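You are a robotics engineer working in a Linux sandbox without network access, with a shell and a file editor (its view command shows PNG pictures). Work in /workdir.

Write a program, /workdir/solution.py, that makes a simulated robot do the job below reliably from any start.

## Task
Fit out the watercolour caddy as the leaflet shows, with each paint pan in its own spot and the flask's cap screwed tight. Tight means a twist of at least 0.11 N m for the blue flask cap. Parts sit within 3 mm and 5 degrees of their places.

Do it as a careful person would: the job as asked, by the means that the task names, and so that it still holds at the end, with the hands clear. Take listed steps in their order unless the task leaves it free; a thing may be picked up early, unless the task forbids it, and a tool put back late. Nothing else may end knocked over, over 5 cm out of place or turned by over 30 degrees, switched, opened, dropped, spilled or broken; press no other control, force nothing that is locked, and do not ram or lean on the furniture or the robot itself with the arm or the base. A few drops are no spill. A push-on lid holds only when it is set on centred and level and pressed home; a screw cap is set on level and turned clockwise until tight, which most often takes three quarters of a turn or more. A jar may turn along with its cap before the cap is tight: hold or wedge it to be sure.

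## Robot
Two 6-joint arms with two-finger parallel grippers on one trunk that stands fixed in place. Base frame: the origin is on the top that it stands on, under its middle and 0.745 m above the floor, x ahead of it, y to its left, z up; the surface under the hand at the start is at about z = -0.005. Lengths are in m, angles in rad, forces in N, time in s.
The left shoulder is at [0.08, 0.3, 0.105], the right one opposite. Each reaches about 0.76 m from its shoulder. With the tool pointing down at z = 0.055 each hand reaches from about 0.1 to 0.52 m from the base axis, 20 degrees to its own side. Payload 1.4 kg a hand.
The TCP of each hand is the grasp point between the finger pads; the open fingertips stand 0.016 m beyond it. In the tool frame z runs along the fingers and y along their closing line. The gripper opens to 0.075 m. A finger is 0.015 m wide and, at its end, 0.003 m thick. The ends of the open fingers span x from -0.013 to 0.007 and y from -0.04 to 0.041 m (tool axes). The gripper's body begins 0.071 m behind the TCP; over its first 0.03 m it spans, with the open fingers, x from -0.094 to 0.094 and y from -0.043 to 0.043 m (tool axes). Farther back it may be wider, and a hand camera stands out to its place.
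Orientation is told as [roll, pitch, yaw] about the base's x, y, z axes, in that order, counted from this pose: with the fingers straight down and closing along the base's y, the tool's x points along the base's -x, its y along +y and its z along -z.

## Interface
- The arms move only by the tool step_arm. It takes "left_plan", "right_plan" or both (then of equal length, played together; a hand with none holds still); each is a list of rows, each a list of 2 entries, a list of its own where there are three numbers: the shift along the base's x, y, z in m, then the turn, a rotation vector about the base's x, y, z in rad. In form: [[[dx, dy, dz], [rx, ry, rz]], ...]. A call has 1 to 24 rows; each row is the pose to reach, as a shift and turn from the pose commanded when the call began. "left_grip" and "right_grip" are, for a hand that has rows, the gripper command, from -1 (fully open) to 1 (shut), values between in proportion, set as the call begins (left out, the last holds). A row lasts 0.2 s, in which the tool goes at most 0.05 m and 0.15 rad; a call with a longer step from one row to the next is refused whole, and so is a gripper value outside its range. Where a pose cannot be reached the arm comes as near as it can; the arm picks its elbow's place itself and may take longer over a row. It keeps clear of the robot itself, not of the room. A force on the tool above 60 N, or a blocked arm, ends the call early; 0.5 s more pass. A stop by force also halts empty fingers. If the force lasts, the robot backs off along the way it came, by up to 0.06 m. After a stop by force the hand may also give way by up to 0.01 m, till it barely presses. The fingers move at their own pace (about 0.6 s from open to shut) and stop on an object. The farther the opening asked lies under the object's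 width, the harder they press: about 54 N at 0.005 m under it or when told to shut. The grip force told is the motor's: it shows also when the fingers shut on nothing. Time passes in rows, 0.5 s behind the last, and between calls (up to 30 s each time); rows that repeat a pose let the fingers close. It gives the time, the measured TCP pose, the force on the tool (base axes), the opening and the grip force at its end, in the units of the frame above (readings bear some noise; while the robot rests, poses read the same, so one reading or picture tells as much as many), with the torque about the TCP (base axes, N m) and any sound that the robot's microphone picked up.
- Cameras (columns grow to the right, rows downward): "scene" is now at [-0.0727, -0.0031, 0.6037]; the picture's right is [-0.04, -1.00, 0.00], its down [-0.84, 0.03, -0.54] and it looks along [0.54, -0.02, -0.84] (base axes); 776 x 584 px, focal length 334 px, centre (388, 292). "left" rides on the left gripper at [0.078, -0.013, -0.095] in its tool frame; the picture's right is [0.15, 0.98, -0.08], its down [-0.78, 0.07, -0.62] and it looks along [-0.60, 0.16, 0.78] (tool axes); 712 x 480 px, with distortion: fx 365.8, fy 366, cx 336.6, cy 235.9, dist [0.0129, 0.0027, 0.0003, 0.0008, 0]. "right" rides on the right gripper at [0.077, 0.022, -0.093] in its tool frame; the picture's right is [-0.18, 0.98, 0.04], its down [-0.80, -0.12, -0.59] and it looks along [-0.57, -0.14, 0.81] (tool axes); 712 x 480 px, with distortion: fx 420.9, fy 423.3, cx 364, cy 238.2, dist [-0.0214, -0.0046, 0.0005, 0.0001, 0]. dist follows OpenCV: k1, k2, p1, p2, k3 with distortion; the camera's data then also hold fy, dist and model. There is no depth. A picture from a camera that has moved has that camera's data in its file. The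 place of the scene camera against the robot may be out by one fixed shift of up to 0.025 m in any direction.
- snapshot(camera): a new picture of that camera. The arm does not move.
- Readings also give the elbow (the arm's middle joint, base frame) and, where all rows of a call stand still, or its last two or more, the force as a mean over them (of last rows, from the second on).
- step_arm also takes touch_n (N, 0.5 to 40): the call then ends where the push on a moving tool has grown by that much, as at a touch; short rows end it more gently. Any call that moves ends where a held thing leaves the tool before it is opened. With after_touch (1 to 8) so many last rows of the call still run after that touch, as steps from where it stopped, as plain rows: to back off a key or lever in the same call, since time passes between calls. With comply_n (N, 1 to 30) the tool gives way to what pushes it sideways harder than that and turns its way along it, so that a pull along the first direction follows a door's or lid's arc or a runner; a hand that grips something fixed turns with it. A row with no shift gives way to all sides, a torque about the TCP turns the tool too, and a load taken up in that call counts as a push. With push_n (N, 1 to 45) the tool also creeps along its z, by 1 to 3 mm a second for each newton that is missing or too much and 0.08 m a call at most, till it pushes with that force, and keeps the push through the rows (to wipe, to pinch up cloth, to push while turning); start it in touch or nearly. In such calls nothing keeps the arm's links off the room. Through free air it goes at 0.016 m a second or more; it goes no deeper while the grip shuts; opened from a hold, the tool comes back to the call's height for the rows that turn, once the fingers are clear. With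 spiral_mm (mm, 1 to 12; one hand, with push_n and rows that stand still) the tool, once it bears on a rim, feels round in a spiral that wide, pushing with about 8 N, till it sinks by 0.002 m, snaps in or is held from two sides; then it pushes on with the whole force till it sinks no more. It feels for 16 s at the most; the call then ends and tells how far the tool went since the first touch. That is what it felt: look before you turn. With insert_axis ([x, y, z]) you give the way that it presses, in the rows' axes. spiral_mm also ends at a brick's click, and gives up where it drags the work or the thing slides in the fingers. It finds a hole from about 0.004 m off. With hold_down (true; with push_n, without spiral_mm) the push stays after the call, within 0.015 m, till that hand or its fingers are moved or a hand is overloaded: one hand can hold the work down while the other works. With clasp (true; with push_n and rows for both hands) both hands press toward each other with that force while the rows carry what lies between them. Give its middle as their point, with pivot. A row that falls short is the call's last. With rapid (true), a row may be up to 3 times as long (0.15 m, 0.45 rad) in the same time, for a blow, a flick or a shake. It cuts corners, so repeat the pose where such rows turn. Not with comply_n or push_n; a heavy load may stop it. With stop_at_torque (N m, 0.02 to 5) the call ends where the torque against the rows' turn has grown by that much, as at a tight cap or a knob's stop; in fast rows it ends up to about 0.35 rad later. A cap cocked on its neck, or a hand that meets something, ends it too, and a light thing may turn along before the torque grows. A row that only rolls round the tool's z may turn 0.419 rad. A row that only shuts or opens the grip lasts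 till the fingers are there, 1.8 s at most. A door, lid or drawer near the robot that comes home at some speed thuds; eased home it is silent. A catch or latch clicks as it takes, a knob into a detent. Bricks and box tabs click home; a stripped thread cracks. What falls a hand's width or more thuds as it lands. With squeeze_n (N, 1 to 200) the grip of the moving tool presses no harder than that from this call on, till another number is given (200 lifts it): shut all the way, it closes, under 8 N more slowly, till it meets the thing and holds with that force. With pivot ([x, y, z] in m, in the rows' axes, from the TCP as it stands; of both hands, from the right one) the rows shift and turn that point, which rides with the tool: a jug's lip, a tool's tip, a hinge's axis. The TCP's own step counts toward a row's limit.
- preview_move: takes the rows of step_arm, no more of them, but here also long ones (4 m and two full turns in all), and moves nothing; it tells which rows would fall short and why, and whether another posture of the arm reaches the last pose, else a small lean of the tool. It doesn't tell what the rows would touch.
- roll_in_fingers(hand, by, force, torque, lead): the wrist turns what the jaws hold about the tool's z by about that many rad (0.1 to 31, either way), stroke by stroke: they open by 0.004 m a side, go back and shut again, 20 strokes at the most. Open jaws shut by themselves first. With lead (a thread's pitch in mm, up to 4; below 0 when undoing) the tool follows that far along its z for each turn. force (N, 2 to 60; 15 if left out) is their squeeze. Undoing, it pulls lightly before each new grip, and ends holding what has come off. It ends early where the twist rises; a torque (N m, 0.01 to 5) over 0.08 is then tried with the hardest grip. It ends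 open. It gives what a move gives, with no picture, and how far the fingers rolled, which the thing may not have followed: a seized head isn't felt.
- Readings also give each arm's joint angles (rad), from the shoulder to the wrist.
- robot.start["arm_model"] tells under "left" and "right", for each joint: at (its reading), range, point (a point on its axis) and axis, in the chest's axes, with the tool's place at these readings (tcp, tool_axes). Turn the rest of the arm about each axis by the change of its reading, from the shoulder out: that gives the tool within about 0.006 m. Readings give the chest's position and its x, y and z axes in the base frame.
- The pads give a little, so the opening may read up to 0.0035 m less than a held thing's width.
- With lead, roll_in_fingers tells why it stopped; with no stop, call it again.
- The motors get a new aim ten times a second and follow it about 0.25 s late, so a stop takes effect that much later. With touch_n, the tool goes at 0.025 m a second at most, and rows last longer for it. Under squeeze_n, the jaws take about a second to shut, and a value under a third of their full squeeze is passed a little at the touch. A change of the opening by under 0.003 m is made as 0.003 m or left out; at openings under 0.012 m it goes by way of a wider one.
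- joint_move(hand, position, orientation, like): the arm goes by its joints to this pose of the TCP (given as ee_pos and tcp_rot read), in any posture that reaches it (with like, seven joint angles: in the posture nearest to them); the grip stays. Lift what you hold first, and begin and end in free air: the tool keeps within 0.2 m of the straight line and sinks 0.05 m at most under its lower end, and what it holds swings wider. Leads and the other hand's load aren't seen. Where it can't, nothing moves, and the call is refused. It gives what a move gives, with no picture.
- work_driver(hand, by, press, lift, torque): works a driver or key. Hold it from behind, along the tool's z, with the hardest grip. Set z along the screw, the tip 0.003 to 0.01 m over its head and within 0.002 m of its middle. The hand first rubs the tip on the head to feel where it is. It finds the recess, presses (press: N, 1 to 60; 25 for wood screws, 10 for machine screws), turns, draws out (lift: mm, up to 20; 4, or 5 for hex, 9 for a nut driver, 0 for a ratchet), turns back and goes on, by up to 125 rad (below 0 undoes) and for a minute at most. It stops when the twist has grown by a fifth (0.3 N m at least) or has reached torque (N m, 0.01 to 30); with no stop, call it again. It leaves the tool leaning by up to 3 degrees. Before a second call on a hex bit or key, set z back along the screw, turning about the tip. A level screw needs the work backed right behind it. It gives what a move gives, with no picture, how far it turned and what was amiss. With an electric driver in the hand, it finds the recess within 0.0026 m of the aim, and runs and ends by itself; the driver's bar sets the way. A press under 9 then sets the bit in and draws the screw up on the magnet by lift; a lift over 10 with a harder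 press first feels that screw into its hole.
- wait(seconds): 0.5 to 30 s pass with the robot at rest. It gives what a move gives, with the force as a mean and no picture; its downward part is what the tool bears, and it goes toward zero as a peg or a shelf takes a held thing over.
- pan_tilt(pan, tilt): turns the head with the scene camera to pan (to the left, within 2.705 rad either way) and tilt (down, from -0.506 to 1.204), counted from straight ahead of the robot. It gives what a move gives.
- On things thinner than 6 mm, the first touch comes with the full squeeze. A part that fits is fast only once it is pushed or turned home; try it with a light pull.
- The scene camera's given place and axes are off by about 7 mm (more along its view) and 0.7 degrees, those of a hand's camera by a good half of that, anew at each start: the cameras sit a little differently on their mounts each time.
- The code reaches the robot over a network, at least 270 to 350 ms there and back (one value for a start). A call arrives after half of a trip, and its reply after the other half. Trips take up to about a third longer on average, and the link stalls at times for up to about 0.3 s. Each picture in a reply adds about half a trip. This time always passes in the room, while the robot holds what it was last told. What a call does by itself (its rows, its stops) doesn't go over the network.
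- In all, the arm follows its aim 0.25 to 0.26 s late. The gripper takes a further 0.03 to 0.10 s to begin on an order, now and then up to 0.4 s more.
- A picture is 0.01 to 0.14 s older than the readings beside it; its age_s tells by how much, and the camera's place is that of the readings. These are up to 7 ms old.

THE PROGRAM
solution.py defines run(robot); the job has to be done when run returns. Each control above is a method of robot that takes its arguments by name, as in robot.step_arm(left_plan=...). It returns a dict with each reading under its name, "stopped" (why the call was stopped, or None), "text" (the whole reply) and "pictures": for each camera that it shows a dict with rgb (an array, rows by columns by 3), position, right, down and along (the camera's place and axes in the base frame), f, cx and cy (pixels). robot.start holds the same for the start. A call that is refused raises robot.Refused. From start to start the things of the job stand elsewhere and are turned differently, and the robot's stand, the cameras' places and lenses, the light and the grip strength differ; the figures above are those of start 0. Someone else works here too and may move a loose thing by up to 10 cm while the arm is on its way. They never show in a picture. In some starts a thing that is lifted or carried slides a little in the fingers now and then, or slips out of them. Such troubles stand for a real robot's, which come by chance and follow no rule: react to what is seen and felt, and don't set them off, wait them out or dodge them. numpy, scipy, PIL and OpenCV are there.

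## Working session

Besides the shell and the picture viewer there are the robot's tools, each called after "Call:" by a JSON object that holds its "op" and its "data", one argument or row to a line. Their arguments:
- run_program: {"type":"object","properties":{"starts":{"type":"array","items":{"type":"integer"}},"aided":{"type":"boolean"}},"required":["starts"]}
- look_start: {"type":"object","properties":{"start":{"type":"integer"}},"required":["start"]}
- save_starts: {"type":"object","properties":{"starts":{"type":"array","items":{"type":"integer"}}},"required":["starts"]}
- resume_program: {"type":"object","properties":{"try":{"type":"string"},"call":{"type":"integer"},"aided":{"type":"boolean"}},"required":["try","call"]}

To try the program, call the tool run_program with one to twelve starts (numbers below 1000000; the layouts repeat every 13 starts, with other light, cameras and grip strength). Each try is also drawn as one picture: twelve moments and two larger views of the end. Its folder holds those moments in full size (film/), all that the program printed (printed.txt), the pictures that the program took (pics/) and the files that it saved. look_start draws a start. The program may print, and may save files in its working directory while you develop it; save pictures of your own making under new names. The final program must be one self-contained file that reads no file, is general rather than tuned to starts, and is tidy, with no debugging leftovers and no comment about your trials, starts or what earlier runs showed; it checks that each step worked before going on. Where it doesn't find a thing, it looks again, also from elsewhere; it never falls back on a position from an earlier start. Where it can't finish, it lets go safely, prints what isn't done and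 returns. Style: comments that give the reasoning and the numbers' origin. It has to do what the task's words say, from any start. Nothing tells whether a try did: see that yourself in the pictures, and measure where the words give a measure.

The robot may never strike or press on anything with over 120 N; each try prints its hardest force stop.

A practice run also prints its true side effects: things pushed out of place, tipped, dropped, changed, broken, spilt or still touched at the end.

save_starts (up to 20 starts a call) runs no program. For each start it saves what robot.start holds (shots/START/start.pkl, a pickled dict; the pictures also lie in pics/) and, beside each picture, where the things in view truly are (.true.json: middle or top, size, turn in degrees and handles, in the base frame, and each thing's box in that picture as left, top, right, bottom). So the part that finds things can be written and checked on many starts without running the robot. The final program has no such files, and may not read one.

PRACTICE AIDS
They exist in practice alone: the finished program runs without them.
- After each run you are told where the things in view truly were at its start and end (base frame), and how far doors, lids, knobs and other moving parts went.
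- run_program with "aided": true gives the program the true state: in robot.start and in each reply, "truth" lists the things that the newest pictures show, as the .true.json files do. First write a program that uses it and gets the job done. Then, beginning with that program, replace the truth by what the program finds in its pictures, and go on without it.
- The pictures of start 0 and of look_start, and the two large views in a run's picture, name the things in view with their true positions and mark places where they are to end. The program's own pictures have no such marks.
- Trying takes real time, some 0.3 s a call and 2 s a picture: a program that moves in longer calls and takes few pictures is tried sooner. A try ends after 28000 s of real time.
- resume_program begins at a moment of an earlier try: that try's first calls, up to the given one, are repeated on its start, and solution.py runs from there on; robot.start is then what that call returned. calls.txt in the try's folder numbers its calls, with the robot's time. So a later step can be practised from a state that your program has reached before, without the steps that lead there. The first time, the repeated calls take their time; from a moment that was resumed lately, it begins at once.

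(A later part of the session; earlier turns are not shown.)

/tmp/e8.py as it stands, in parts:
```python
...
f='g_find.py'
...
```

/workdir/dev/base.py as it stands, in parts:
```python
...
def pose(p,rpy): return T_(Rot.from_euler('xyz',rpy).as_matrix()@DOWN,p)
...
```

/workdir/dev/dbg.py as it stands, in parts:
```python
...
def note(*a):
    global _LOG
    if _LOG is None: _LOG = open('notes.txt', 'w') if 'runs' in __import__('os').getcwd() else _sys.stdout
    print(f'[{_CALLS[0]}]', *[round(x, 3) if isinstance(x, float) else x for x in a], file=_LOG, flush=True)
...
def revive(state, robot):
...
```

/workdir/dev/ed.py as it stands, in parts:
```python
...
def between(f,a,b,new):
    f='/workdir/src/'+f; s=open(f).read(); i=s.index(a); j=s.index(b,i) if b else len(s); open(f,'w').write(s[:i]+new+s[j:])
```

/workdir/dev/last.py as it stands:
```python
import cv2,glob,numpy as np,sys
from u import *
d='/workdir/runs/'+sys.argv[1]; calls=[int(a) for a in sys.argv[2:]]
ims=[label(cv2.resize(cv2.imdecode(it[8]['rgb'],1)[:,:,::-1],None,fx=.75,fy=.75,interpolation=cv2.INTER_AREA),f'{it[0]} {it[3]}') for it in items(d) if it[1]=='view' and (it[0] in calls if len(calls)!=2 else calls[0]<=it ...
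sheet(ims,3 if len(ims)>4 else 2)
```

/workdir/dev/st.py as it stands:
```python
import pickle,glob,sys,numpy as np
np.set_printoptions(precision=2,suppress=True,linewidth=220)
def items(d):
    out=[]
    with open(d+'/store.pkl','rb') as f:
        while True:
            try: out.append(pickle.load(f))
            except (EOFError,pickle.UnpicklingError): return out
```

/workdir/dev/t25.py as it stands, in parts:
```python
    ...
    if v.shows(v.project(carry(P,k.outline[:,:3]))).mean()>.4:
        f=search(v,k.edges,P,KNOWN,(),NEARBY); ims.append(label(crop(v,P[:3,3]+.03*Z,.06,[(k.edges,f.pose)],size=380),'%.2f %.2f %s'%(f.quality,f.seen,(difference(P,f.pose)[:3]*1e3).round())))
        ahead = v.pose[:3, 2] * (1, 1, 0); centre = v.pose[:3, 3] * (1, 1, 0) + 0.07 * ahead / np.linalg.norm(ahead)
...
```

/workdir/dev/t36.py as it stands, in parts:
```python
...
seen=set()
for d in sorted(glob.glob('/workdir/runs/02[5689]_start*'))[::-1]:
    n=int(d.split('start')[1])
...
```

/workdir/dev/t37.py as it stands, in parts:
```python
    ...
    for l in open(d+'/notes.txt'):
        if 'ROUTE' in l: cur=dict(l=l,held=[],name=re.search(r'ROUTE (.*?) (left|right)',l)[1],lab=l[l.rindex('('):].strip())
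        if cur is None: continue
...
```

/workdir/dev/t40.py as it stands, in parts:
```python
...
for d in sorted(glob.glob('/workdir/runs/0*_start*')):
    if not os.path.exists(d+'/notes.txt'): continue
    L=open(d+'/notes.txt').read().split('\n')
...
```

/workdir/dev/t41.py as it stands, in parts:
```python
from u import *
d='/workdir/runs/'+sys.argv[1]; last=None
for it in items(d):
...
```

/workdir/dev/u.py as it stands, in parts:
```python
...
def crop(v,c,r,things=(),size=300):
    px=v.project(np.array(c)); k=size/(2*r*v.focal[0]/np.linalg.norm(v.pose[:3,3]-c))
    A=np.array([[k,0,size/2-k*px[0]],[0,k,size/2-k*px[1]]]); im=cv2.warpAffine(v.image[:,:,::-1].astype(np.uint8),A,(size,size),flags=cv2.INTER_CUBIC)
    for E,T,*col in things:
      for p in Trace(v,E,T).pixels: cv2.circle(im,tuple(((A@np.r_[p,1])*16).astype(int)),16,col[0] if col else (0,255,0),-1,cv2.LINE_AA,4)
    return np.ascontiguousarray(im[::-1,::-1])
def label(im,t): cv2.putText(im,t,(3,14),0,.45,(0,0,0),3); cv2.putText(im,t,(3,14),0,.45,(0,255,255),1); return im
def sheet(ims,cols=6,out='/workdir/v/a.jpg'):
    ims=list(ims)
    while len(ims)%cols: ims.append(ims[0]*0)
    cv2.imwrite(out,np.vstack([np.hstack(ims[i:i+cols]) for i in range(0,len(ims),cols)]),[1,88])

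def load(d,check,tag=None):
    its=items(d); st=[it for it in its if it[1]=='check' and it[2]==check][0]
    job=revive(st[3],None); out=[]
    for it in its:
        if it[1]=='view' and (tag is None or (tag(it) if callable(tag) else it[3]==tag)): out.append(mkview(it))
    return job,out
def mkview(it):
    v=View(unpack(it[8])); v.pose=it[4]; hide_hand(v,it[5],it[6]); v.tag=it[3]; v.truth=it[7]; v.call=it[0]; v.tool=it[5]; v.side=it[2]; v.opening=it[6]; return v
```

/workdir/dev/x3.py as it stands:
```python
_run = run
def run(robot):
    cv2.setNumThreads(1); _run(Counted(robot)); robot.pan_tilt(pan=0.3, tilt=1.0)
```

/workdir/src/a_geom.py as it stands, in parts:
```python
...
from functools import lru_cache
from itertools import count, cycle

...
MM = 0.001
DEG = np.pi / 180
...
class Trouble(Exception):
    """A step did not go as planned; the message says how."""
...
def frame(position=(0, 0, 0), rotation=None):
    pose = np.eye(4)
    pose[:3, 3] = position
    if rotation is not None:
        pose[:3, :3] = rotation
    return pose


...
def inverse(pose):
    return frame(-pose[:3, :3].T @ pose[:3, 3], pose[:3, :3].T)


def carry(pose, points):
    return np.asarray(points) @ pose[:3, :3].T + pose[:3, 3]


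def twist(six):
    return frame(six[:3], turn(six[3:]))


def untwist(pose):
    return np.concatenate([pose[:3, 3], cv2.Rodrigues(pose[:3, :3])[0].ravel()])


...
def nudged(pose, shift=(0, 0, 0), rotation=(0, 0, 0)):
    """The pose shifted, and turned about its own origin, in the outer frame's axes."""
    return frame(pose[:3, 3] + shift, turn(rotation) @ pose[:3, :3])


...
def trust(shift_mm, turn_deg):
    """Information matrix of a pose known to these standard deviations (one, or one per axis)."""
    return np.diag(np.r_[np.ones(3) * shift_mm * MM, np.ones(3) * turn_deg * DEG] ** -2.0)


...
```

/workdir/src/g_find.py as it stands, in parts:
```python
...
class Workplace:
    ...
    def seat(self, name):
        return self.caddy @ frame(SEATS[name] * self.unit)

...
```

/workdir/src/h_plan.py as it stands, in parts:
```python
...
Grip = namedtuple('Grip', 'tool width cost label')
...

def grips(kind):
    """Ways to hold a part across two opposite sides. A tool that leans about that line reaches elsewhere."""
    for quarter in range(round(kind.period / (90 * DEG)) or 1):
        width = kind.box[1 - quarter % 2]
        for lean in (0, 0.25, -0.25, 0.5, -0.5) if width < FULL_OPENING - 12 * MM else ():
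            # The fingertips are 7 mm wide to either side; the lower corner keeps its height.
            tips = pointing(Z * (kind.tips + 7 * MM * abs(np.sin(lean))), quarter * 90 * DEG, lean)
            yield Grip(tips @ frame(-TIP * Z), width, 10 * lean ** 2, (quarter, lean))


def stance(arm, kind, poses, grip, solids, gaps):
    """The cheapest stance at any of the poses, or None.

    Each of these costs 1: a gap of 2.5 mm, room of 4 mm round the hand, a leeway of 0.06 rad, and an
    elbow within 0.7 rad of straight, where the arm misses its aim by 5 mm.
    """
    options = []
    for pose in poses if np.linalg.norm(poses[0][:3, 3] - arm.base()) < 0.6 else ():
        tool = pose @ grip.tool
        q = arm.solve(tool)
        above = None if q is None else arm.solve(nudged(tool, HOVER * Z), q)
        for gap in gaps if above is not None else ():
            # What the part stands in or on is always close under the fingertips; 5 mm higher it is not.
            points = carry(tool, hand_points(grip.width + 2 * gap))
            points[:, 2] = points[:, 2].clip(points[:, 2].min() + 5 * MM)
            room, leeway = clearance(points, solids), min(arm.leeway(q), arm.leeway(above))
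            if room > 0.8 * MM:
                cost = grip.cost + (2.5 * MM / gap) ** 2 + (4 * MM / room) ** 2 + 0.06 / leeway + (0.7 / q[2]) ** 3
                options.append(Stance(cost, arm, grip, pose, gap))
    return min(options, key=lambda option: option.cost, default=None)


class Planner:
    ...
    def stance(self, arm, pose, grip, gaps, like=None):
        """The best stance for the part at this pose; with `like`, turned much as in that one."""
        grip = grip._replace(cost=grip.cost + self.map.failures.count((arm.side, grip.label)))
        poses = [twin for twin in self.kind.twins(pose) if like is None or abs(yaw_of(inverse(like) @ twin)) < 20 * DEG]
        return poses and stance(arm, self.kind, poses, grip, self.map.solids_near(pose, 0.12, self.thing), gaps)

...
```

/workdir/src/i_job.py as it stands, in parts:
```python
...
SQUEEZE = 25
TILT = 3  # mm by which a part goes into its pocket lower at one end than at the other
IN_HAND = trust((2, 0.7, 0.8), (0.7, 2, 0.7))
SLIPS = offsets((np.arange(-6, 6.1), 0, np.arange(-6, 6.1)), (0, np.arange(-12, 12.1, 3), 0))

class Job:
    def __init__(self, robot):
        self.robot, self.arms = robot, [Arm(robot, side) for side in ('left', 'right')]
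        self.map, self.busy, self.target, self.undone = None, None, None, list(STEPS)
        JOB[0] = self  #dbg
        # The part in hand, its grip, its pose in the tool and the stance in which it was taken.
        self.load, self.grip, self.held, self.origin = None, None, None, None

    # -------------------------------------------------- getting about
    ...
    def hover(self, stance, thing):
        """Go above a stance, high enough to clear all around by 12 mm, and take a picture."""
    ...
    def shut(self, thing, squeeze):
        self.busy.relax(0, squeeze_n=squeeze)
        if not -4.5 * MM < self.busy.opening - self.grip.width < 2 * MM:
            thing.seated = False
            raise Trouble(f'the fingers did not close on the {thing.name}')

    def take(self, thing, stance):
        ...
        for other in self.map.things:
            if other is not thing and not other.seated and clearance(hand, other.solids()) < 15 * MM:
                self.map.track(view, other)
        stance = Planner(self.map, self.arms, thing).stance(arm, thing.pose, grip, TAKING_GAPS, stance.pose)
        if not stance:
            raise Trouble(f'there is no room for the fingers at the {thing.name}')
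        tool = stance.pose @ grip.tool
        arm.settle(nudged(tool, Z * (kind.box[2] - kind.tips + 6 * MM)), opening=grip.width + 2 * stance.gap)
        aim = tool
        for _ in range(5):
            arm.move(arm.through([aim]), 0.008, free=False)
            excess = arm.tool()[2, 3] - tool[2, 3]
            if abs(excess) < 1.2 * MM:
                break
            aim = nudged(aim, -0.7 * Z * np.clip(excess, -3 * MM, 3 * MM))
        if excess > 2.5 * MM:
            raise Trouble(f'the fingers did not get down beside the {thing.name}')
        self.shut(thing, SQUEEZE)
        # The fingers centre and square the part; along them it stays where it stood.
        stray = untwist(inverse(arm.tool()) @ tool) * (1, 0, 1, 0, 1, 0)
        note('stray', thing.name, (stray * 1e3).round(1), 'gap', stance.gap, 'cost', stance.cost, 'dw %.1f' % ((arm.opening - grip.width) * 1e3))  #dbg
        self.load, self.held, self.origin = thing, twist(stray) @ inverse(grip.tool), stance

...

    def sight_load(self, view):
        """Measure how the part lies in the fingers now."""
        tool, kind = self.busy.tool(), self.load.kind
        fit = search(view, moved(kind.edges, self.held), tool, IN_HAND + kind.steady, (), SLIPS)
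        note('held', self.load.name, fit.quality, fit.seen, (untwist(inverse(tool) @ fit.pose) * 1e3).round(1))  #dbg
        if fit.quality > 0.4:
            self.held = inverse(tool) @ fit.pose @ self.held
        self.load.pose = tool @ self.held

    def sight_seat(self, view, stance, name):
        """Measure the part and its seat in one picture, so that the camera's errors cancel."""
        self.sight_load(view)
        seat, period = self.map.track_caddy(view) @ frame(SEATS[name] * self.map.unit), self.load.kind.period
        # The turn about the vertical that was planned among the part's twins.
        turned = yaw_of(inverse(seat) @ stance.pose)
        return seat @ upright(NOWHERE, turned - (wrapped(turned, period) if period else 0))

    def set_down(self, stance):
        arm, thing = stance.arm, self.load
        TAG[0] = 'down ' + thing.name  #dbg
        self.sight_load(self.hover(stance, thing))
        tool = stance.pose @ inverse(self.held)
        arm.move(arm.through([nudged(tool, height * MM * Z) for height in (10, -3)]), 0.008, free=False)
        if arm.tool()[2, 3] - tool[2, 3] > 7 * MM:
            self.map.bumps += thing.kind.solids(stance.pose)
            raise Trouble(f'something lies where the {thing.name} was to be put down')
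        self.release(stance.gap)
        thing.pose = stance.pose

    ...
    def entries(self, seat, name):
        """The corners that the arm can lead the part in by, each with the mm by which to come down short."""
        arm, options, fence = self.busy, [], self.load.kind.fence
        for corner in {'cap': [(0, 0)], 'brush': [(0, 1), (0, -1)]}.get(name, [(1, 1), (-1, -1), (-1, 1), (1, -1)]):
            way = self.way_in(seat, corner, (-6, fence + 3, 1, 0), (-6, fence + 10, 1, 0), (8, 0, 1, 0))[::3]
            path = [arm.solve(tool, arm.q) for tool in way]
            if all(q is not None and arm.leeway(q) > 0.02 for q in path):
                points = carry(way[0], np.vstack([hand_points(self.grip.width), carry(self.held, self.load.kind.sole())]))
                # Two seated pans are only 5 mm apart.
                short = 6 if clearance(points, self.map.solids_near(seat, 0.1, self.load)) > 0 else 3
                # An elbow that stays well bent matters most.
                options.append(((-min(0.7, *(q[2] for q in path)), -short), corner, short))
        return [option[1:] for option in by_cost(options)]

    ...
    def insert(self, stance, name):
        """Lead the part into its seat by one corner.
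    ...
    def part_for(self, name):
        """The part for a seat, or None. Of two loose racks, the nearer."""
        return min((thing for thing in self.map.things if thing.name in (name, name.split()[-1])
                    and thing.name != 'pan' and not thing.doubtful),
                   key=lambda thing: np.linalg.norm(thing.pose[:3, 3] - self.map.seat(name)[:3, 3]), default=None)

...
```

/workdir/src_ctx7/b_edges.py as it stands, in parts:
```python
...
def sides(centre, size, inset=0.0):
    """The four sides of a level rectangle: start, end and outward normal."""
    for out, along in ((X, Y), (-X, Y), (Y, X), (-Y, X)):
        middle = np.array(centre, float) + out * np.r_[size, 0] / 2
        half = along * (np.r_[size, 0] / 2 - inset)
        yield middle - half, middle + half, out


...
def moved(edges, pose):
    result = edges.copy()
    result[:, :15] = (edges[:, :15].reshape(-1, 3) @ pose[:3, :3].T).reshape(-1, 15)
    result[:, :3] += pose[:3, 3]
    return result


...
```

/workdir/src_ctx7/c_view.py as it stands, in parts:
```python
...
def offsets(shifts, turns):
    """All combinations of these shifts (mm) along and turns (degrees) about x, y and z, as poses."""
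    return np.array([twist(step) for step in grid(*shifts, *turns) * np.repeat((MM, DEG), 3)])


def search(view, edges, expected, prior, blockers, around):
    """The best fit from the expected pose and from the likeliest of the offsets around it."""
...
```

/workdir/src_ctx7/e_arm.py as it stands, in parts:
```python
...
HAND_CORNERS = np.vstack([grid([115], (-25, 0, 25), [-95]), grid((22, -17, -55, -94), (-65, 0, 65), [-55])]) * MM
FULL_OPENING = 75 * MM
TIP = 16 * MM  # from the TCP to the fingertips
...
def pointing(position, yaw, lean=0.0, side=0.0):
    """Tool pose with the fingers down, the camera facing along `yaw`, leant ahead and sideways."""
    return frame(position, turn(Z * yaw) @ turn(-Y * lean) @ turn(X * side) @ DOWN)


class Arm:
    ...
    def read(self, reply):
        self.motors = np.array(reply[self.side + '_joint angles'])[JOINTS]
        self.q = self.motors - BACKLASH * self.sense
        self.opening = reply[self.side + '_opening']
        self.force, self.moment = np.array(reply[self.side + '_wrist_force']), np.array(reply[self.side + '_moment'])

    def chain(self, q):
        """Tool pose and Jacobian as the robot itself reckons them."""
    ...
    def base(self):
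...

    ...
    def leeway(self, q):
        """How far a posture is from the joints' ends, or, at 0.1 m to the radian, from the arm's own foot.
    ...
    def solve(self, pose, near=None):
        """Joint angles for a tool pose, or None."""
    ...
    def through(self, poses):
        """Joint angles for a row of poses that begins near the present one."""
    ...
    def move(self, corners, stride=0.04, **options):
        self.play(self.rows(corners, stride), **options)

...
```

```bash
cd /workdir/dev && cat > t42.py <<'E'
from u import *
for d in ('030_start84','025_start71','029_start81'):
  job,_=load('/workdir/runs/'+d,'cup','x'); m=job.map; t=job.part_for('brush'); seat=m.seat('brush')
  for arm in job.arms[:1]:
    print(d,arm.side,'dist',np.linalg.norm((seat[:3,3]-arm.base())[:2]),'low',arm.low,'high',arm.high)
    for quarter in (1,3):
      for lean in (0,.25,-.25,.5,-.5):
        for side in (0,.2,-.2):
          for off in (0,):
            tool=seat@pointing(Z*2*MM+Y*off*MM,quarter*90*DEG,lean,side)@frame(-TIP*Z); out=[]
            for h in (0,28):
                lw=arm.leeway; arm.leeway=lambda q:1; q=arm.solve(nudged(tool,h*MM*Z)); del arm.leeway
                if q is not None:
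                    corners = (carry(arm.chain(q)[0], HAND_CORNERS) - arm.points[0]).T
                    room = np.hypot(corners[0], corners[1] - corners[1].clip(0, 0.02)).min() - 0.06
                    out.append((round(arm.leeway(q),3),q.round(2).tolist() if h==0 else '',round(room*1e3)))
            if out and min(o[0] for o in out)>-0.05: print('  ',quarter,lean,side,off,str(out).replace('np.float64',''))
E
python3 t42.py | head -70
```

```text
030_start84 left dist 0.12293282894183408 low [-2.55 -1.51  0.06 -1.51  0.06 -2.03] high [2.99 2.03 3.02 1.51 3.08 2.03]
   3 0 0 0 [((0.004), [0.75, -0.41, 2.47, 1.04, 1.54, -0.59], 0), ((0.005), '', 0)]
   3 0 -0.2 0 [((0.232), [0.58, -0.26, 2.39, 1.1, 1.4, -0.76], 23), ((0.233), '', 23)]
   3 0.25 0 0 [((0.046), [0.54, -0.66, 2.57, 1.01, 1.36, -0.78], 5), ((0.047), '', 5)]
   3 0.25 -0.2 0 [((0.094), [0.38, -0.44, 2.48, 1.08, 1.22, -0.99], 9), ((0.095), '', 10)]
   3 -0.25 0 0 [((0.032), [0.88, -0.15, 2.37, 1.1, 1.65, -0.45], 3), ((0.033), '', 3)]
   3 -0.25 -0.2 0 [((0.252), [0.72, -0.04, 2.3, 1.16, 1.52, -0.6], 25), ((0.221), '', 25)]
   3 0.5 -0.2 0 [((-0.02), [0.09, -0.52, 2.55, 1.12, 1.01, -1.32], -2), ((-0.02), '', -2)]
   3 -0.5 0 0 [((0.145), [0.95, 0.12, 2.26, 1.2, 1.72, -0.35], 15), ((0.146), '', 15)]
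   3 -0.5 0.2 0 [((-0.043), [1.1, 0.07, 2.32, 1.16, 1.85, -0.22], -4), ((-0.042), '', -4)]
   3 -0.5 -0.2 0 [((0.258), [0.81, 0.19, 2.19, 1.25, 1.61, -0.46], 34), ((0.141), '', 34)]
025_start71 left dist 0.12136412202052838 low [-2.55 -1.51  0.06 -1.51  0.06 -2.03] high [2.99 2.03 3.02 1.51 3.08 2.03]
   3 0 0 0 [((0.032), [0.73, -0.42, 2.48, 1.03, 1.54, -0.61], 3), ((0.031), '', 3)]
   3 0 -0.2 0 [((0.228), [0.56, -0.26, 2.4, 1.1, 1.4, -0.79], 23), ((0.226), '', 23)]
   3 0.25 0 0 [((0.019), [0.5, -0.66, 2.57, 1.01, 1.36, -0.82], 2), ((0.016), '', 2)]
   3 0.25 -0.2 0 [((0.081), [0.35, -0.43, 2.48, 1.08, 1.22, -1.03], 8), ((0.079), '', 8)]
   3 -0.25 0 0 [((0.05), [0.86, -0.15, 2.38, 1.1, 1.66, -0.47], 5), ((0.049), '', 5)]
   3 -0.25 -0.2 0 [((0.272), [0.7, -0.04, 2.3, 1.16, 1.53, -0.61], 27), ((0.225), '', 27)]
   3 0.5 -0.2 0 [((-0.023), [0.05, -0.5, 2.54, 1.13, 1.01, -1.36], -2), ((-0.026), '', -3)]
   3 -0.5 0 0 [((0.151), [0.94, 0.12, 2.27, 1.19, 1.73, -0.36], 15), ((0.15), '', 15)]
   3 -0.5 0.2 0 [((-0.046), [1.09, 0.07, 2.33, 1.14, 1.86, -0.23], -5), ((-0.047), '', -5)]
   3 -0.5 -0.2 0 [((0.266), [0.8, 0.2, 2.2, 1.24, 1.62, -0.47], 35), ((0.148), '', 35)]
029_start81 left dist 0.15216366040519813 low [-2.55 -1.51  0.06 -1.51  0.06 -2.03] high [2.99 2.03 3.02 1.51 3.08 2.03]
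   3 0 -0.2 0 [((0.148), [0.89, -0.15, 2.32, 1.06, 1.45, -0.53], 15), ((0.147), '', 15)]
   3 0.25 -0.2 0 [((0.128), [0.75, -0.37, 2.45, 0.98, 1.31, -0.68], 13), ((0.126), '', 13)]
   3 -0.25 0 0 [((0.096), [1.13, -0.0, 2.24, 1.11, 1.7, -0.28], 10), ((0.095), '', 9)]
   3 -0.25 0.2 0 [((-0.044), [1.28, -0.04, 2.3, 1.07, 1.86, -0.13], -4), ((-0.046), '', -5)]
   3 -0.25 -0.2 0 [((0.273), [0.99, 0.08, 2.18, 1.17, 1.56, -0.41], 27), ((0.221), '', 27)]
   3 0.5 -0.2 0 [((0.135), [0.53, -0.54, 2.56, 0.94, 1.1, -0.9], 14), ((0.133), '', 13)]
   3 -0.5 0 0 [((0.26), [1.17, 0.25, 2.1, 1.25, 1.76, -0.2], 37), ((0.148), '', 37)]
   3 -0.5 0.2 0 [((0.254), [1.31, 0.22, 2.15, 1.21, 1.9, -0.09], 25), ((0.184), '', 25)]
   3 -0.5 -0.2 0 [((0.209), [1.05, 0.31, 2.04, 1.3, 1.63, -0.31], 52), ((0.1), '', 51)]
```

```bash
cd /workdir && python3 - <<'E'
import sys; sys.path.insert(0,'/workdir/dev'); from ed import *
between('h_plan.py',"def grips(","def stance(",'''def grips(kind):
    """Ways to hold a part across two opposite sides. A tool that leans about that line reaches elsewhere.

    Round the brush's handle it may also lean sideways.
    """
    axis = frame(Z * kind.box[2] / 2)
    for quarter in range(round(kind.period / (90 * DEG)) or 1):
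        width = kind.box[1 - quarter % 2]
        leans = product((0, 0.25, -0.25, 0.5, -0.5), (0, 0.15, -0.15) if kind.name == 'brush' else [0])
        for lean, side in leans if width < FULL_OPENING - 12 * MM else ():
            # The fingertips are 7 mm wide to either side; the lower corner keeps its height.
            tips = pointing(Z * (kind.tips + 7 * MM * abs(np.sin(lean))), quarter * 90 * DEG, lean)
            tool = nudged(axis, rotation=Y * side) @ inverse(axis) @ tips @ frame(-TIP * Z)
            yield Grip(tool, width, 10 * (lean ** 2 + side ** 2), (quarter, lean, side))


''')
sub('a_geom.py',"count, cycle","count, cycle, product")
sub('i_job.py',"""            if all(q is not None and arm.leeway(q) > 0.02 for q in path):""","""            if all(q is not None for q in path):""")
sub('i_job.py',"(8, 0, 1, 0))[::3]","(7, 0, 1, 0))[::3]")
sub('i_job.py',"""                # An elbow that stays well bent matters most.
                options.append(((-min(0.7, *(q[2] for q in path)), -short), corner, short))""","""                # What matters most is an elbow bent by 0.7 rad or more, and 0.05 rad of leeway.
                ease = min(min(1, q[2] / 0.7, arm.leeway(q) / 0.05) for q in path)
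                options.append(((-ease, -short), corner, short))""")
between('i_job.py',"        aim = tool\n","        self.shut(thing, SQUEEZE)",'''        aim = tool
        # Small corrections can jerk by several mm as a joint breaks free, so each try asks for less.
        for limit in np.linspace(1.3, 2.8, 6) * MM:
            arm.move(arm.through([aim]), 0.008, free=False)
            excess = arm.tool()[2, 3] - tool[2, 3]
            if abs(excess) < limit:
                break
            aim = nudged(aim, -0.6 * Z * np.clip(excess, -3 * MM, 3 * MM))
        # Where the brush lies on the board, that stops the fingertips early.
        if not -limit < excess < (5 * MM if name == 'brush' else limit):
            raise Trouble(f'the fingers did not get to their place beside the {thing.name}')
''')
between('i_job.py',"IN_HAND = ","class Job",'''# How far a part is trusted to lie as it was gripped, and where it is searched: as a rule, and after a slide.
GRIPPED = trust((2, 0.7, 0.8), (0.7, 2, 0.7)), offsets((range(-6, 7), 0, range(-6, 7)), (0, range(-12, 13, 3), 0))
SLID = trust((9, 0.7, 9), (0.7, 9, 0.7)), offsets((range(-16, 17, 2), 0, range(-4, 25, 2)), (0, range(-24, 25, 6), 0))


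''')
between('i_job.py',"    def sight_load(","    def sight_seat",'''    def sight_load(self, view):
        """Measure how the part lies in the fingers now. Returns whether that succeeded."""
        tool, kind = self.busy.tool(), self.load.kind
        firm = search(view, moved(kind.edges, self.held), tool, GRIPPED[0] + kind.steady, (), GRIPPED[1])
        slid = search(view, moved(kind.edges, self.held), tool, SLID[0], (), SLID[1])
        fit = slid if slid.quality > firm.quality + 0.15 else firm
        note('held', self.load.name, fit.quality, fit.seen, (untwist(inverse(tool) @ fit.pose) * 1e3).round(1), 'SLID' * (fit is slid), firm.quality, slid.quality, (untwist(inverse(tool) @ slid.pose) * 1e3).round(1)[::2])  #dbg
        found = fit.quality * kind.allowance > 0.45
        if found:
            self.held = inverse(tool) @ fit.pose @ self.held
        self.load.pose = tool @ self.held
        return found

''')
sub('i_job.py',"""        self.sight_load(self.hover(stance, thing))
        tool = stance.pose""","""        measured = self.sight_load(self.hover(stance, thing))
        tool = stance.pose""")
sub('i_job.py',"if arm.tool()[2, 3] - tool[2, 3] > 7 * MM:","if measured and arm.tool()[2, 3] - tool[2, 3] > 7 * MM:")
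E
cd dev; cat > t43.py <<'E'
from u import *
import u,re; u.note=lambda *a:None
# in-hand fits on stored views, from the nominal grip
R=[];crops=[]
for d in sys.argv[1:]:
    d='/workdir/runs/'+d; its=items(d); job=revive([it for it in its if it[1]=='check' and it[2]=='survey'][0][3],None); L=open(d+'/notes.txt').read().split('\n')
    V={it[0]:it for it in its if it[1]=='view'}; held=None
    for l in L:
        if '] ROUTE' in l: lab=eval(l[l.rindex('('):]); name=re.search(r'ROUTE (.*?) (left|right)',l)[1]; kind=job.map.kinds[name.split()[-1]]; g=[g for g in grips(kind) if g.label==(lab+(0,))[:3]][0]
        if '] stray' in l: held=twist(np.array(re.search(r'\[([^\]]*)\] gap',l)[1].split(),float)*MM)@inverse(g.tool)
        if '] held' in l and held is not None:
            v=mkview(V[int(l[1:l.index(']')])]); E=moved(kind.edges,held)
            a=search(v,E,v.tool,GRIPPED[0]+kind.steady,(),GRIPPED[1]); b=search(v,E,v.tool,SLID[0],(),SLID[1]); R.append(b.quality-a.quality)
            if b.quality>a.quality+.08:
                print(d[-2:],v.call,name,'%.2f %.2f'%(a.quality,b.quality),*[(untwist(inverse(v.tool)@f.pose)*1e3).round(1)[::2] for f in (a,b)])
                crops.append(label(crop(v,carry(b.pose@held,Z*kind.box[2]/2),min(.05,kind.box.max()*.9),[(E,a.pose,(0,0,255)),(E,b.pose)]),f'{d[-2:]} {v.call}'))
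            held=None
print(len(R),np.percentile(R,[0,5,50,95,99,100])); sheet(crops[:18],6)
E
python3 t43.py 030_start84 029_start{74,78,79,80,81,82,83} 026_start{73,75,76,77} | head -40
```

```text
84 279 orange pan 0.78 0.91 [ -0.3  -1.3 -19.1] [  1.7  -4.  -25.6]
84 356 purple pan 0.84 0.96 [ 2.1 -1.6  9.9] [ 2.9 -2.8 11.1]
84 424 green pan 0.90 0.99 [-1.4 -0.1 23.6] [ 1.  -3.4 -5. ]
84 583 cap 0.82 0.92 [ 0.7  1.5 59.8] [-0.3  2.9 65.7]
84 598 cap 0.63 0.82 [ 1.3 -1.2 34.3] [  1.8  -3.4 122. ]
84 685 eraser 0.70 0.84 [-0.7  1.3 -7.7] [ -1.6   2.9 -23.5]
84 766 cup 0.31 0.81 [  7.6   2.3 -66.6] [ 1.4 13.2 -7.9]
84 1135 brush 0.84 0.97 [ 0.1 -0.1  1.4] [-1.  -2.6 44.4]
84 1149 brush 0.67 0.77 [-1.2  0.   4.7] [ 2.2 -1.1 71.7]
74 186 yellow pan 0.84 0.94 [-1.5 -0.6  5.7] [-1.1 -1.3 13.7]
74 211 orange pan 0.63 0.99 [ 2.  -2.3  3.3] [ 3.5 -4.7 11.4]
74 294 purple pan 0.72 0.81 [-2.4  0.3 49.2] [-4.3  2.8 33.1]
74 468 grey pan 0.72 0.83 [-2.4  0.5 52.6] [-4.4  3.1 37.8]
74 761 brush 0.71 0.90 [-0.2 -0.1  0.3] [   2.1    2.  -102. ]
78 336 red pan 0.71 0.99 [ 2.  -2.7  4.3] [ 3.4 -4.6 18.6]
78 378 pink pan 0.83 0.98 [ 2.2 -3.1 -8.5] [ 3.1 -4.4 -4.1]
78 553 brown pan 0.80 0.93 [-0.4  1.2 -5.9] [ -1.2   2.3 -16.3]
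79 877 pink pan 0.87 0.96 [ -1.3  -1.6 -24. ] [  0.2  -3.4 -20.6]
79 1033 beige pan 0.71 0.79 [-1.4  0.5 27.9] [-2.7  2.7  6.1]
79 1047 beige pan 0.85 0.96 [  2.9  -1.5 -77.7] [  4.4  -3.2 -93.9]
79 1372 brush 0.70 0.94 [-0.5 -0.1  0.9] [ 0.  -3.4 63.9]
80 182 yellow pan 0.69 0.89 [  1.3  -0.8 -25.8] [ 4.1 -5.   5.2]
80 356 teal pan 0.90 0.99 [ 3.1 -1.1 15.7] [ 6.3 -5.4 -6. ]
80 377 green pan 0.64 0.90 [  0.8  -1.7 -35.8] [  3.7  -5.6 -11. ]
80 448 brown pan 0.83 0.96 [ 0.8 -1.8 10.3] [ 2.  -3.5  7.4]
80 998 eraser 0.73 0.85 [  2.   -1.9 -50.2] [  4.   -4.6 -69.4]
80 1081 brush 0.68 0.95 [ 0.8 -0.   0.4] [ 2.8 -3.3 42.5]
81 207 yellow pan 0.58 0.91 [-2.  -2.2 -3.8] [ 0.2 -5.2 12. ]
81 235 orange pan 0.65 0.84 [ -0.2  -1.4 -39.8] [  2.7  -5.2 -31. ]
81 271 red pan 0.72 0.81 [ 0.6 -0.6 17. ] [ 1.3 -1.7 17.8]
81 284 red pan 0.88 0.97 [ 0.1 -1.5 22.5] [ 4.  -6.7 -8.2]
81 309 pink pan 0.73 0.84 [-2.2  0.6 18.1] [-3.1  2.1  6.7]
81 325 pink pan 0.62 0.92 [  3.2  -1.4 -69.6] [  5.3  -4.  -95.6]
81 439 beige pan 0.68 0.94 [  0.1  -1.6 -27. ] [ 2.5 -4.9 -7. ]
81 738 brush 0.69 0.88 [-3.3  0.  -2. ] [ -3.4   1.7 -56.9]
82 223 orange pan 0.80 0.99 [  0.3  -1.  -19.1] [  0.7  -1.6 -22.4]
82 453 beige pan 0.68 0.97 [-0.5 -1.9 -9. ] [  1.5  -4.8 -15.6]
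82 494 brown pan 0.90 1.00 [ 1.4 -0.8  2.6] [  3.4  -3.7 -14.8]
82 600 cap 0.62 0.97 [-0.6 -0.9  1.4] [  2.   -4.9 -19.9]
82 835 brush 0.84 0.98 [-2.   0.1 -2.1] [ -1.3   1.3 -52.2]
```

View /workdir/v/a.jpg

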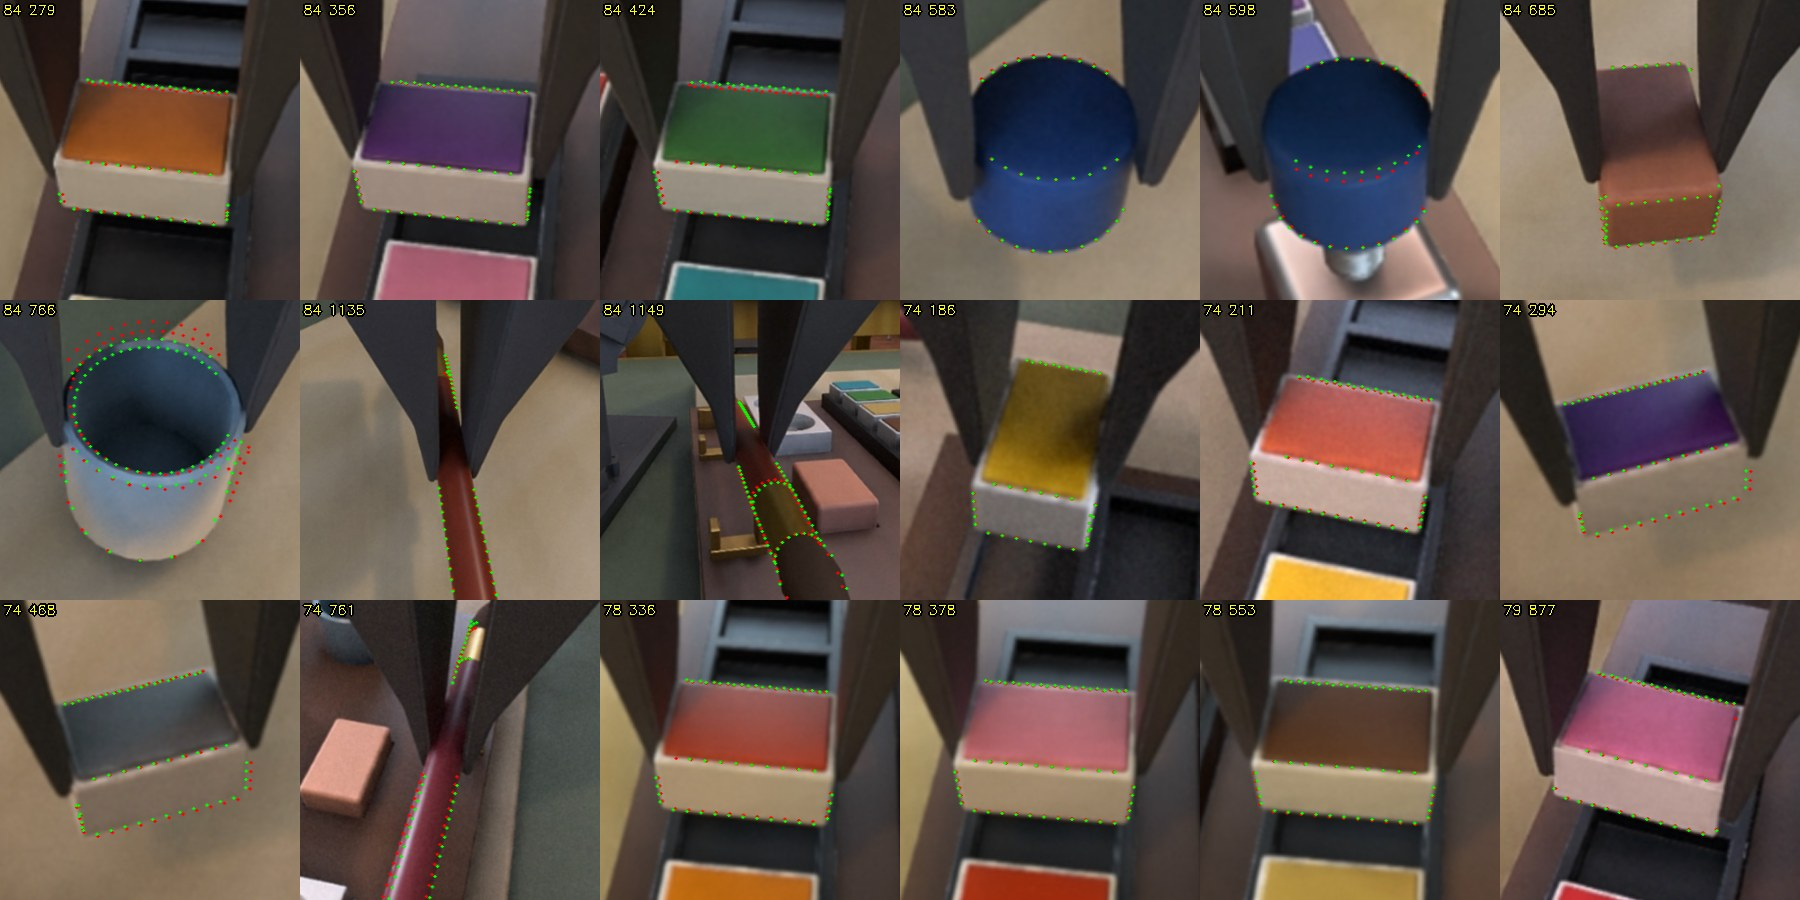

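```bash
cd /workdir && python3 - <<'E'
import sys; sys.path.insert(0,'/workdir/dev'); from ed import *
between('i_job.py',"        firm = search(view","        found = fit.quality * kind.allowance > 0.45",'''        edges = moved(kind.edges, self.held)
        fit = search(view, edges, tool, IN_HAND + kind.steady, (), SLIPS)
        if fit.quality < 0.55:
            slid = search(view, edges, tool, SLID, (), SLIDES)
            note('SLID', fit.quality, slid.quality, (untwist(inverse(tool) @ slid.pose) * 1e3).round(1))  #dbg
            fit = slid if slid.quality > fit.quality + 0.15 else fit
        note('held', self.load.name, fit.quality, fit.seen, (untwist(inverse(tool) @ fit.pose) * 1e3).round(1))  #dbg
''')
between('i_job.py',"# How far a part is trusted","class Job",'''# How well a part's pose in the fingers is known, and where it is searched: as a rule, and after a long slide.
IN_HAND = trust((2, 0.7, 0.8), (0.7, 2, 0.7))
SLIPS = offsets((range(-6, 7), 0, range(-6, 7)), (0, range(-12, 13, 3), 0))
SLID = trust((9, 0.7, 9), (0.7, 9, 0.7))
SLIDES = offsets((range(-16, 17, 2), 0, range(-4, 25, 2)), (0, range(-24, 25, 6), 0))


''')
E
python3 dev/build.py dev/x3.py; cd dev; sed -i 's/02\[5689\]_start/0[23][05689]_start/' t36.py;  timeout 560 python3 t36.py 2>&1 | sed -E 's/>(yellow|orange|red|pink|purple|blue|teal|green|beige|brown|grey|black|near|dish|eraser|flask|cap|cup) r [01]\.[0-9]\/0\.[0-9] g[0-9.]+;? ?/>/g' | cut -c1-260 | head -30
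```

```text
1871 lines
030_start84 7 >green l 2.0/0.8 g6.0; >>stroke 30 (0, 0, 0); >>>
029_start83 5 >>>>>stroke 30 (0, 0, 0); >
029_start82 7 >>>>>>>>stroke 30 (0, 0, 0); >>
029_start81 7 >near r 3.2/1.2 g3.0; >>>red l 1.3/1.2 g6.0; >>>stroke 30 (0, 0, 0); >>
029_start80 7 >>>>>stroke 30 (0, 0.25, 0); >>dish r 1.0/1.2 g6.0
029_start78 6 >>>>>>stroke 27 (0, 0.25, 0); >
029_start74 7 >>>>>>>>stroke 30 (0, 0.25, 0); >>
028_start72 6 >>>>>>stroke 30 (0, 0, 0); >
026_start77 5 >>>green l 2.1/0.8 g6.0; >>grey l 2.3/0.8 g6.0; stroke 30 (0, 0, 0); >
026_start76 6 >>>>>>stroke 30 (0, 0.25, 0); >dish r 1.1/1.2 g6.0
026_start75 8 >>>>>>>stroke 30 (0, 0.25, 0); >>
026_start73 6 >>>>>>stroke 30 (0, 0, 0); >dish r 1.2/1.2 g6.0
```

Call:
{"op": "run_program", "data": {
  "starts": [97],
  "aided": true
}}

```text
start 97: the program ran to its end; ended at 1355 s after 553 calls; force stops 0; side effects: none; picture: runs/031_start97/film.png
truly, at the start (base frame, m): walnut watercolour caddy middle [0.259, 0.251, 0.018], turned -77.0 degrees; black pan rack middle [0.405, 0.296, 0.01], turned 106.0 degrees; black pan rack middle [0.464, -0.057, 0.01], turned 97.0 degrees; yellow paint pan middle [0.407, -0.039, 0.01], turned 66.0 degrees; orange paint pan middle [0.154, 0.487, 0.01], turned -72.0 degrees; red paint pan middle [0.253, 0.436, 0.01], turned 131.0 degrees; pink paint pan middle [0.369, -0.081, 0.01], turned 78.0 degrees; purple paint pan middle [0.301, -0.024, 0.01], turned 50.0 degrees; blue paint pan middle [0.284, 0.485, 0.01], turned 174.0 degrees; teal paint pan middle [0.389, 0.004, 0.01], turned -78.0 degrees; green paint pan middle [0.188, 0.44, 0.01], turned -153.0 degrees; beige paint pan middle [0.359, -0.034, 0.01], turned -5.0 degrees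; brown paint pan middle [0.312, -0.072, 0.01], turned -75.0 degrees; grey paint pan middle [0.221, 0.474, 0.01], turned 16.0 degrees; black paint pan middle [0.306, 0.435, 0.01], turned -172.0 degrees; square water flask middle [0.431, -0.158, 0.032], turned 16.0 degrees
truly, at the end (base frame, m): walnut watercolour caddy middle [0.26, 0.251, 0.018], turned -77.0 degrees; black pan rack middle [0.316, 0.307, 0.023], turned 103.0 degrees; black pan rack middle [0.464, -0.057, 0.01], turned 97.0 degrees; yellow paint pan middle [0.407, -0.039, 0.01], turned 66.0 degrees; orange paint pan middle [0.154, 0.487, 0.01], turned -72.0 degrees; red paint pan middle [0.253, 0.436, 0.01], turned 131.0 degrees; pink paint pan middle [0.369, -0.081, 0.01], turned 78.0 degrees; purple paint pan middle [0.301, -0.024, 0.01], turned 50.0 degrees; blue paint pan middle [0.284, 0.485, 0.01], turned 174.0 degrees; teal paint pan middle [0.389, 0.004, 0.01], turned -78.0 degrees; green paint pan middle [0.188, 0.44, 0.01], turned -153.0 degrees; beige paint pan middle [0.359, -0.034, 0.01], turned -5.0 degrees; brown paint pan middle [0.312, -0.072, 0.01], turned -75.0 degrees; grey paint pan middle [0.221, 0.474, 0.01], turned 16.0 degrees; black paint pan middle [0.306, 0.435, 0.01], turned -172.0 degrees; square water flask middle [0.429, -0.158, 0.032], turned 17.0 degrees
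While fitting the near rack: the rack is not where it was.
While fitting the near rack: the rack is not where it was.
While fitting the near rack: the rack is not where it was.
While fitting the near rack: the fingers did not close on the rack.
While fitting the near rack: the fingers did not get to their place beside the rack.
Giving up: fitting the near rack did not succeed.
Traceback (most recent call last):
  File "solution.py", line 1773, in run
    job.assemble()
    ~~~~~~~~~~~~^^
  File "solution.py", line 1755, in assemble
    self.persist(f'fitting the {name}', lambda: self.fit_in(name))
    ~~~~~~~~~~~~^^^^^^^^^^^^^^^^^^^^^^^^^^^^^^^^^^^^^^^^^^^^^^^^^^
  File "solution.py", line 1730, in persist
    raise Trouble(f'{what} did not succeed')
<run_path>.Trouble: fitting the near rack did not succeed
Not done: near rack, yellow pan, orange pan, red pan, pink pan, purple pan, blue pan, teal pan, green pan, beige pan, brown pan, grey pan, black pan, flask, cap, eraser, dish, cup, brush
```

```bash
cd /workdir && grep "guess rack\|ROUTE\|TROUBLE\|track\|calib\|mount\|grip right\|in scene" runs/031_start97/notes.txt | cut -c1-200 | head -70; grep "track rack" runs/031_start97/notes.txt | cut -d']' -f1 | tr -d '[' | tr '\n' ' ' > /tmp/c; cd dev; python3 last.py 031_start97 $(cat /tmp/c)
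```

```text
[4] caddy in scene [0.636 0.264 0.267 0.209 0.95 ] 0.887 1.0
[24] mount left [ 2.6  4.1 -5.1 -2.7  1.3 -0.8] 0.975
[24] calib [0.6 0.9 0.7 0.6 1.  0.9] [array([ 15.,  14.,  -1.,   7., -10.,   8.,  40.,  29.,  -3.,  -0.,  14.,  24.,  70.,  19.,  -0.,   0.,  -1.,  -0.])]
[24] calib [0.7 1.3 0.8 1.2 0.6 1.2 0.7 1.3 0.8 1.3] [array([ 15.,  13.,  -5.,   3., -14.,   4.,  49.,  26.,  -7.,  -0.,  16.,  20.,  70.,  21.,  -0.,  -1.,  -0.,  -1.])]
[47] mount right [-0.5  0.4 -7.1  3.9  0.8  2.8] 0.977
[47] calib [1.1 0.5 0.8 0.8 0.5 0.9 1.  1.3 1.1] [array([  8.,  15.,  -4.,   5.,   4., -11.,  32.,  26., -19.,   0.,  25.,  18.,  76.,  33.,  -0.,  -1.,   1.,  -1.])]
[47] calib [1.1 0.5 0.9 0.8 0.5 0.9 1.  1.3 1. ] [array([  8.,  15.,  -4.,   6.,   4., -11.,  32.,  26., -19.,   0.,  25.,  18.,  75.,  32.,   0.,  -1.,   1.,  -1.])]
[50] caddy in scene [0.632 0.264 0.267 0.209 0.95 ] 0.884 1.0
[50] calib [0.7 1.3 0.8 1.2 0.5 1.2 0.7 1.3 0.8 1.3 1.1 0.6 0.9 0.8 0.5 0.9 1.  1.3 1.1] [array([ 16.,  12.,  -5.,   3., -17.,   8.,  49.,  26.,  -7.,  -0.,  16.,  14.,  70.,  21.,   0.,  -1.,  -0.,  
[50] CHECKPOINT calib cpu 9 t 109
[124] guess rack 0.926 [0.94  0.929 0.908 0.899 0.887 0.822] free TAKEN [ 133.5 -346.     3. ] 7
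[124] guess rack 0.806 [0.912 0.853 0.652 0.597 0.178] free TAKEN [153.1  16.2  -0.5] 17
[199] ROUTE far rack left True 0.398 0.767 (1, 0, 0)
[201] track rack 0.903 1.0 [-0.4 -4.   1.5 -0.9 -2.6 -6.3] z 1.0
[220] ROUTE near rack right False 1.109 0.706 (1, 0, 0)
[224] track rack 0.953 0.689 [-3.4 19.5 -6.  21.6 -4.3 -4.5] z -3.0
[224] TROUBLE the rack is not where it was
[226] grip right w 74.9 [-1.  -1.1 -0.5] [ 0.02  0.   -0.01]
[238] guess rack 0.861 [0.877 0.869 0.837 0.693 0.297] free TAKEN [ 132.4 -346.7    2.9] 8
[238] guess rack 0.558 [0.874 0.384 0.233 0.225] free  [ 121.8 -344.4   12.6] 8
[238] guess rack 0.536 [0.715 0.493 0.306 0.222 0.136] free  [ 123.1 -331.5   16.4] 8
[238] ROUTE near rack right False 1.355 1.28 (1, -0.25, 0)
[241] track rack 0.824 0.944 [  2.9 -27.7  -5.7  13.7  -8.7  -8.3] z -2.8
[241] TROUBLE the rack is not where it was
[243] grip right w 74.9 [-0.4 -0.1  0.5] [0.   0.02 0.  ]
[258] guess rack 0.792 [0.856 0.803 0.718 0.522] free TAKEN [ 129.9 -352.2   -1.5] 7
[337] guess rack 0.939 [0.98  0.938 0.901 0.889 0.871 0.793] free TAKEN [ 134.3 -347.3    4.3] 7
[337] ROUTE near rack right False 1.443 1.233 (1, 0.25, 0)
[340] track rack 0.399 0.669 [ -2.2 -15.   -2.1  31.8  -5.2 -25.9] z 2.2
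[340] TROUBLE the rack is not where it was
[342] grip right w 74.9 [-2.  -0.7 -0.5] [ 0.01  0.04 -0.02]
[357] guess rack 0.923 [0.939 0.93  0.901 0.892 0.265] free TAKEN [ 132.8 -345.8    3. ] 7
[434] guess rack 0.929 [0.953 0.943 0.892 0.867 0.859 0.816] free TAKEN [ 132.1 -349.     4.3] 7
[434] ROUTE near rack right False 2.111 2.706 (1, 0, 0)
[436] track rack 0.523 0.73 [-3.2  9.1 -0.8 -8.9  4.1  7.6] z 3.5
[441] grip right w 0.0 [0.7 0.1 0.7] [-0.04  0.02  0.  ]
[441] TROUBLE the fingers did not close on the rack
[443] grip right w 5.9 [-0.4 -0.5 -1. ] [0.02 0.   0.  ]
[459] guess rack 0.892 [0.949 0.876 0.851 0.396 0.335] free TAKEN [ 132.6 -346.4    3.4] 7
[539] guess rack 0.901 [0.943 0.903 0.858 0.823 0.805 0.762] free TAKEN [ 132.2 -346.2    3. ] 7
[539] ROUTE near rack right False 2.379 3.28 (1, -0.25, 0)
[541] track rack 0.9 0.837 [-1.5 -0.8 -4.9 23.   7.9  3.4] z -1.9
[541] track flask 0.76 0.133 [ 0.4  4.  -0.1 -0.1 -0.3 22.5] z -1.6
[548] TROUBLE the fingers did not get to their place beside the rack
[550] grip right w 55.8 [-0.7 -0.5 -0.8] [0.01 0.02 0.01]
```

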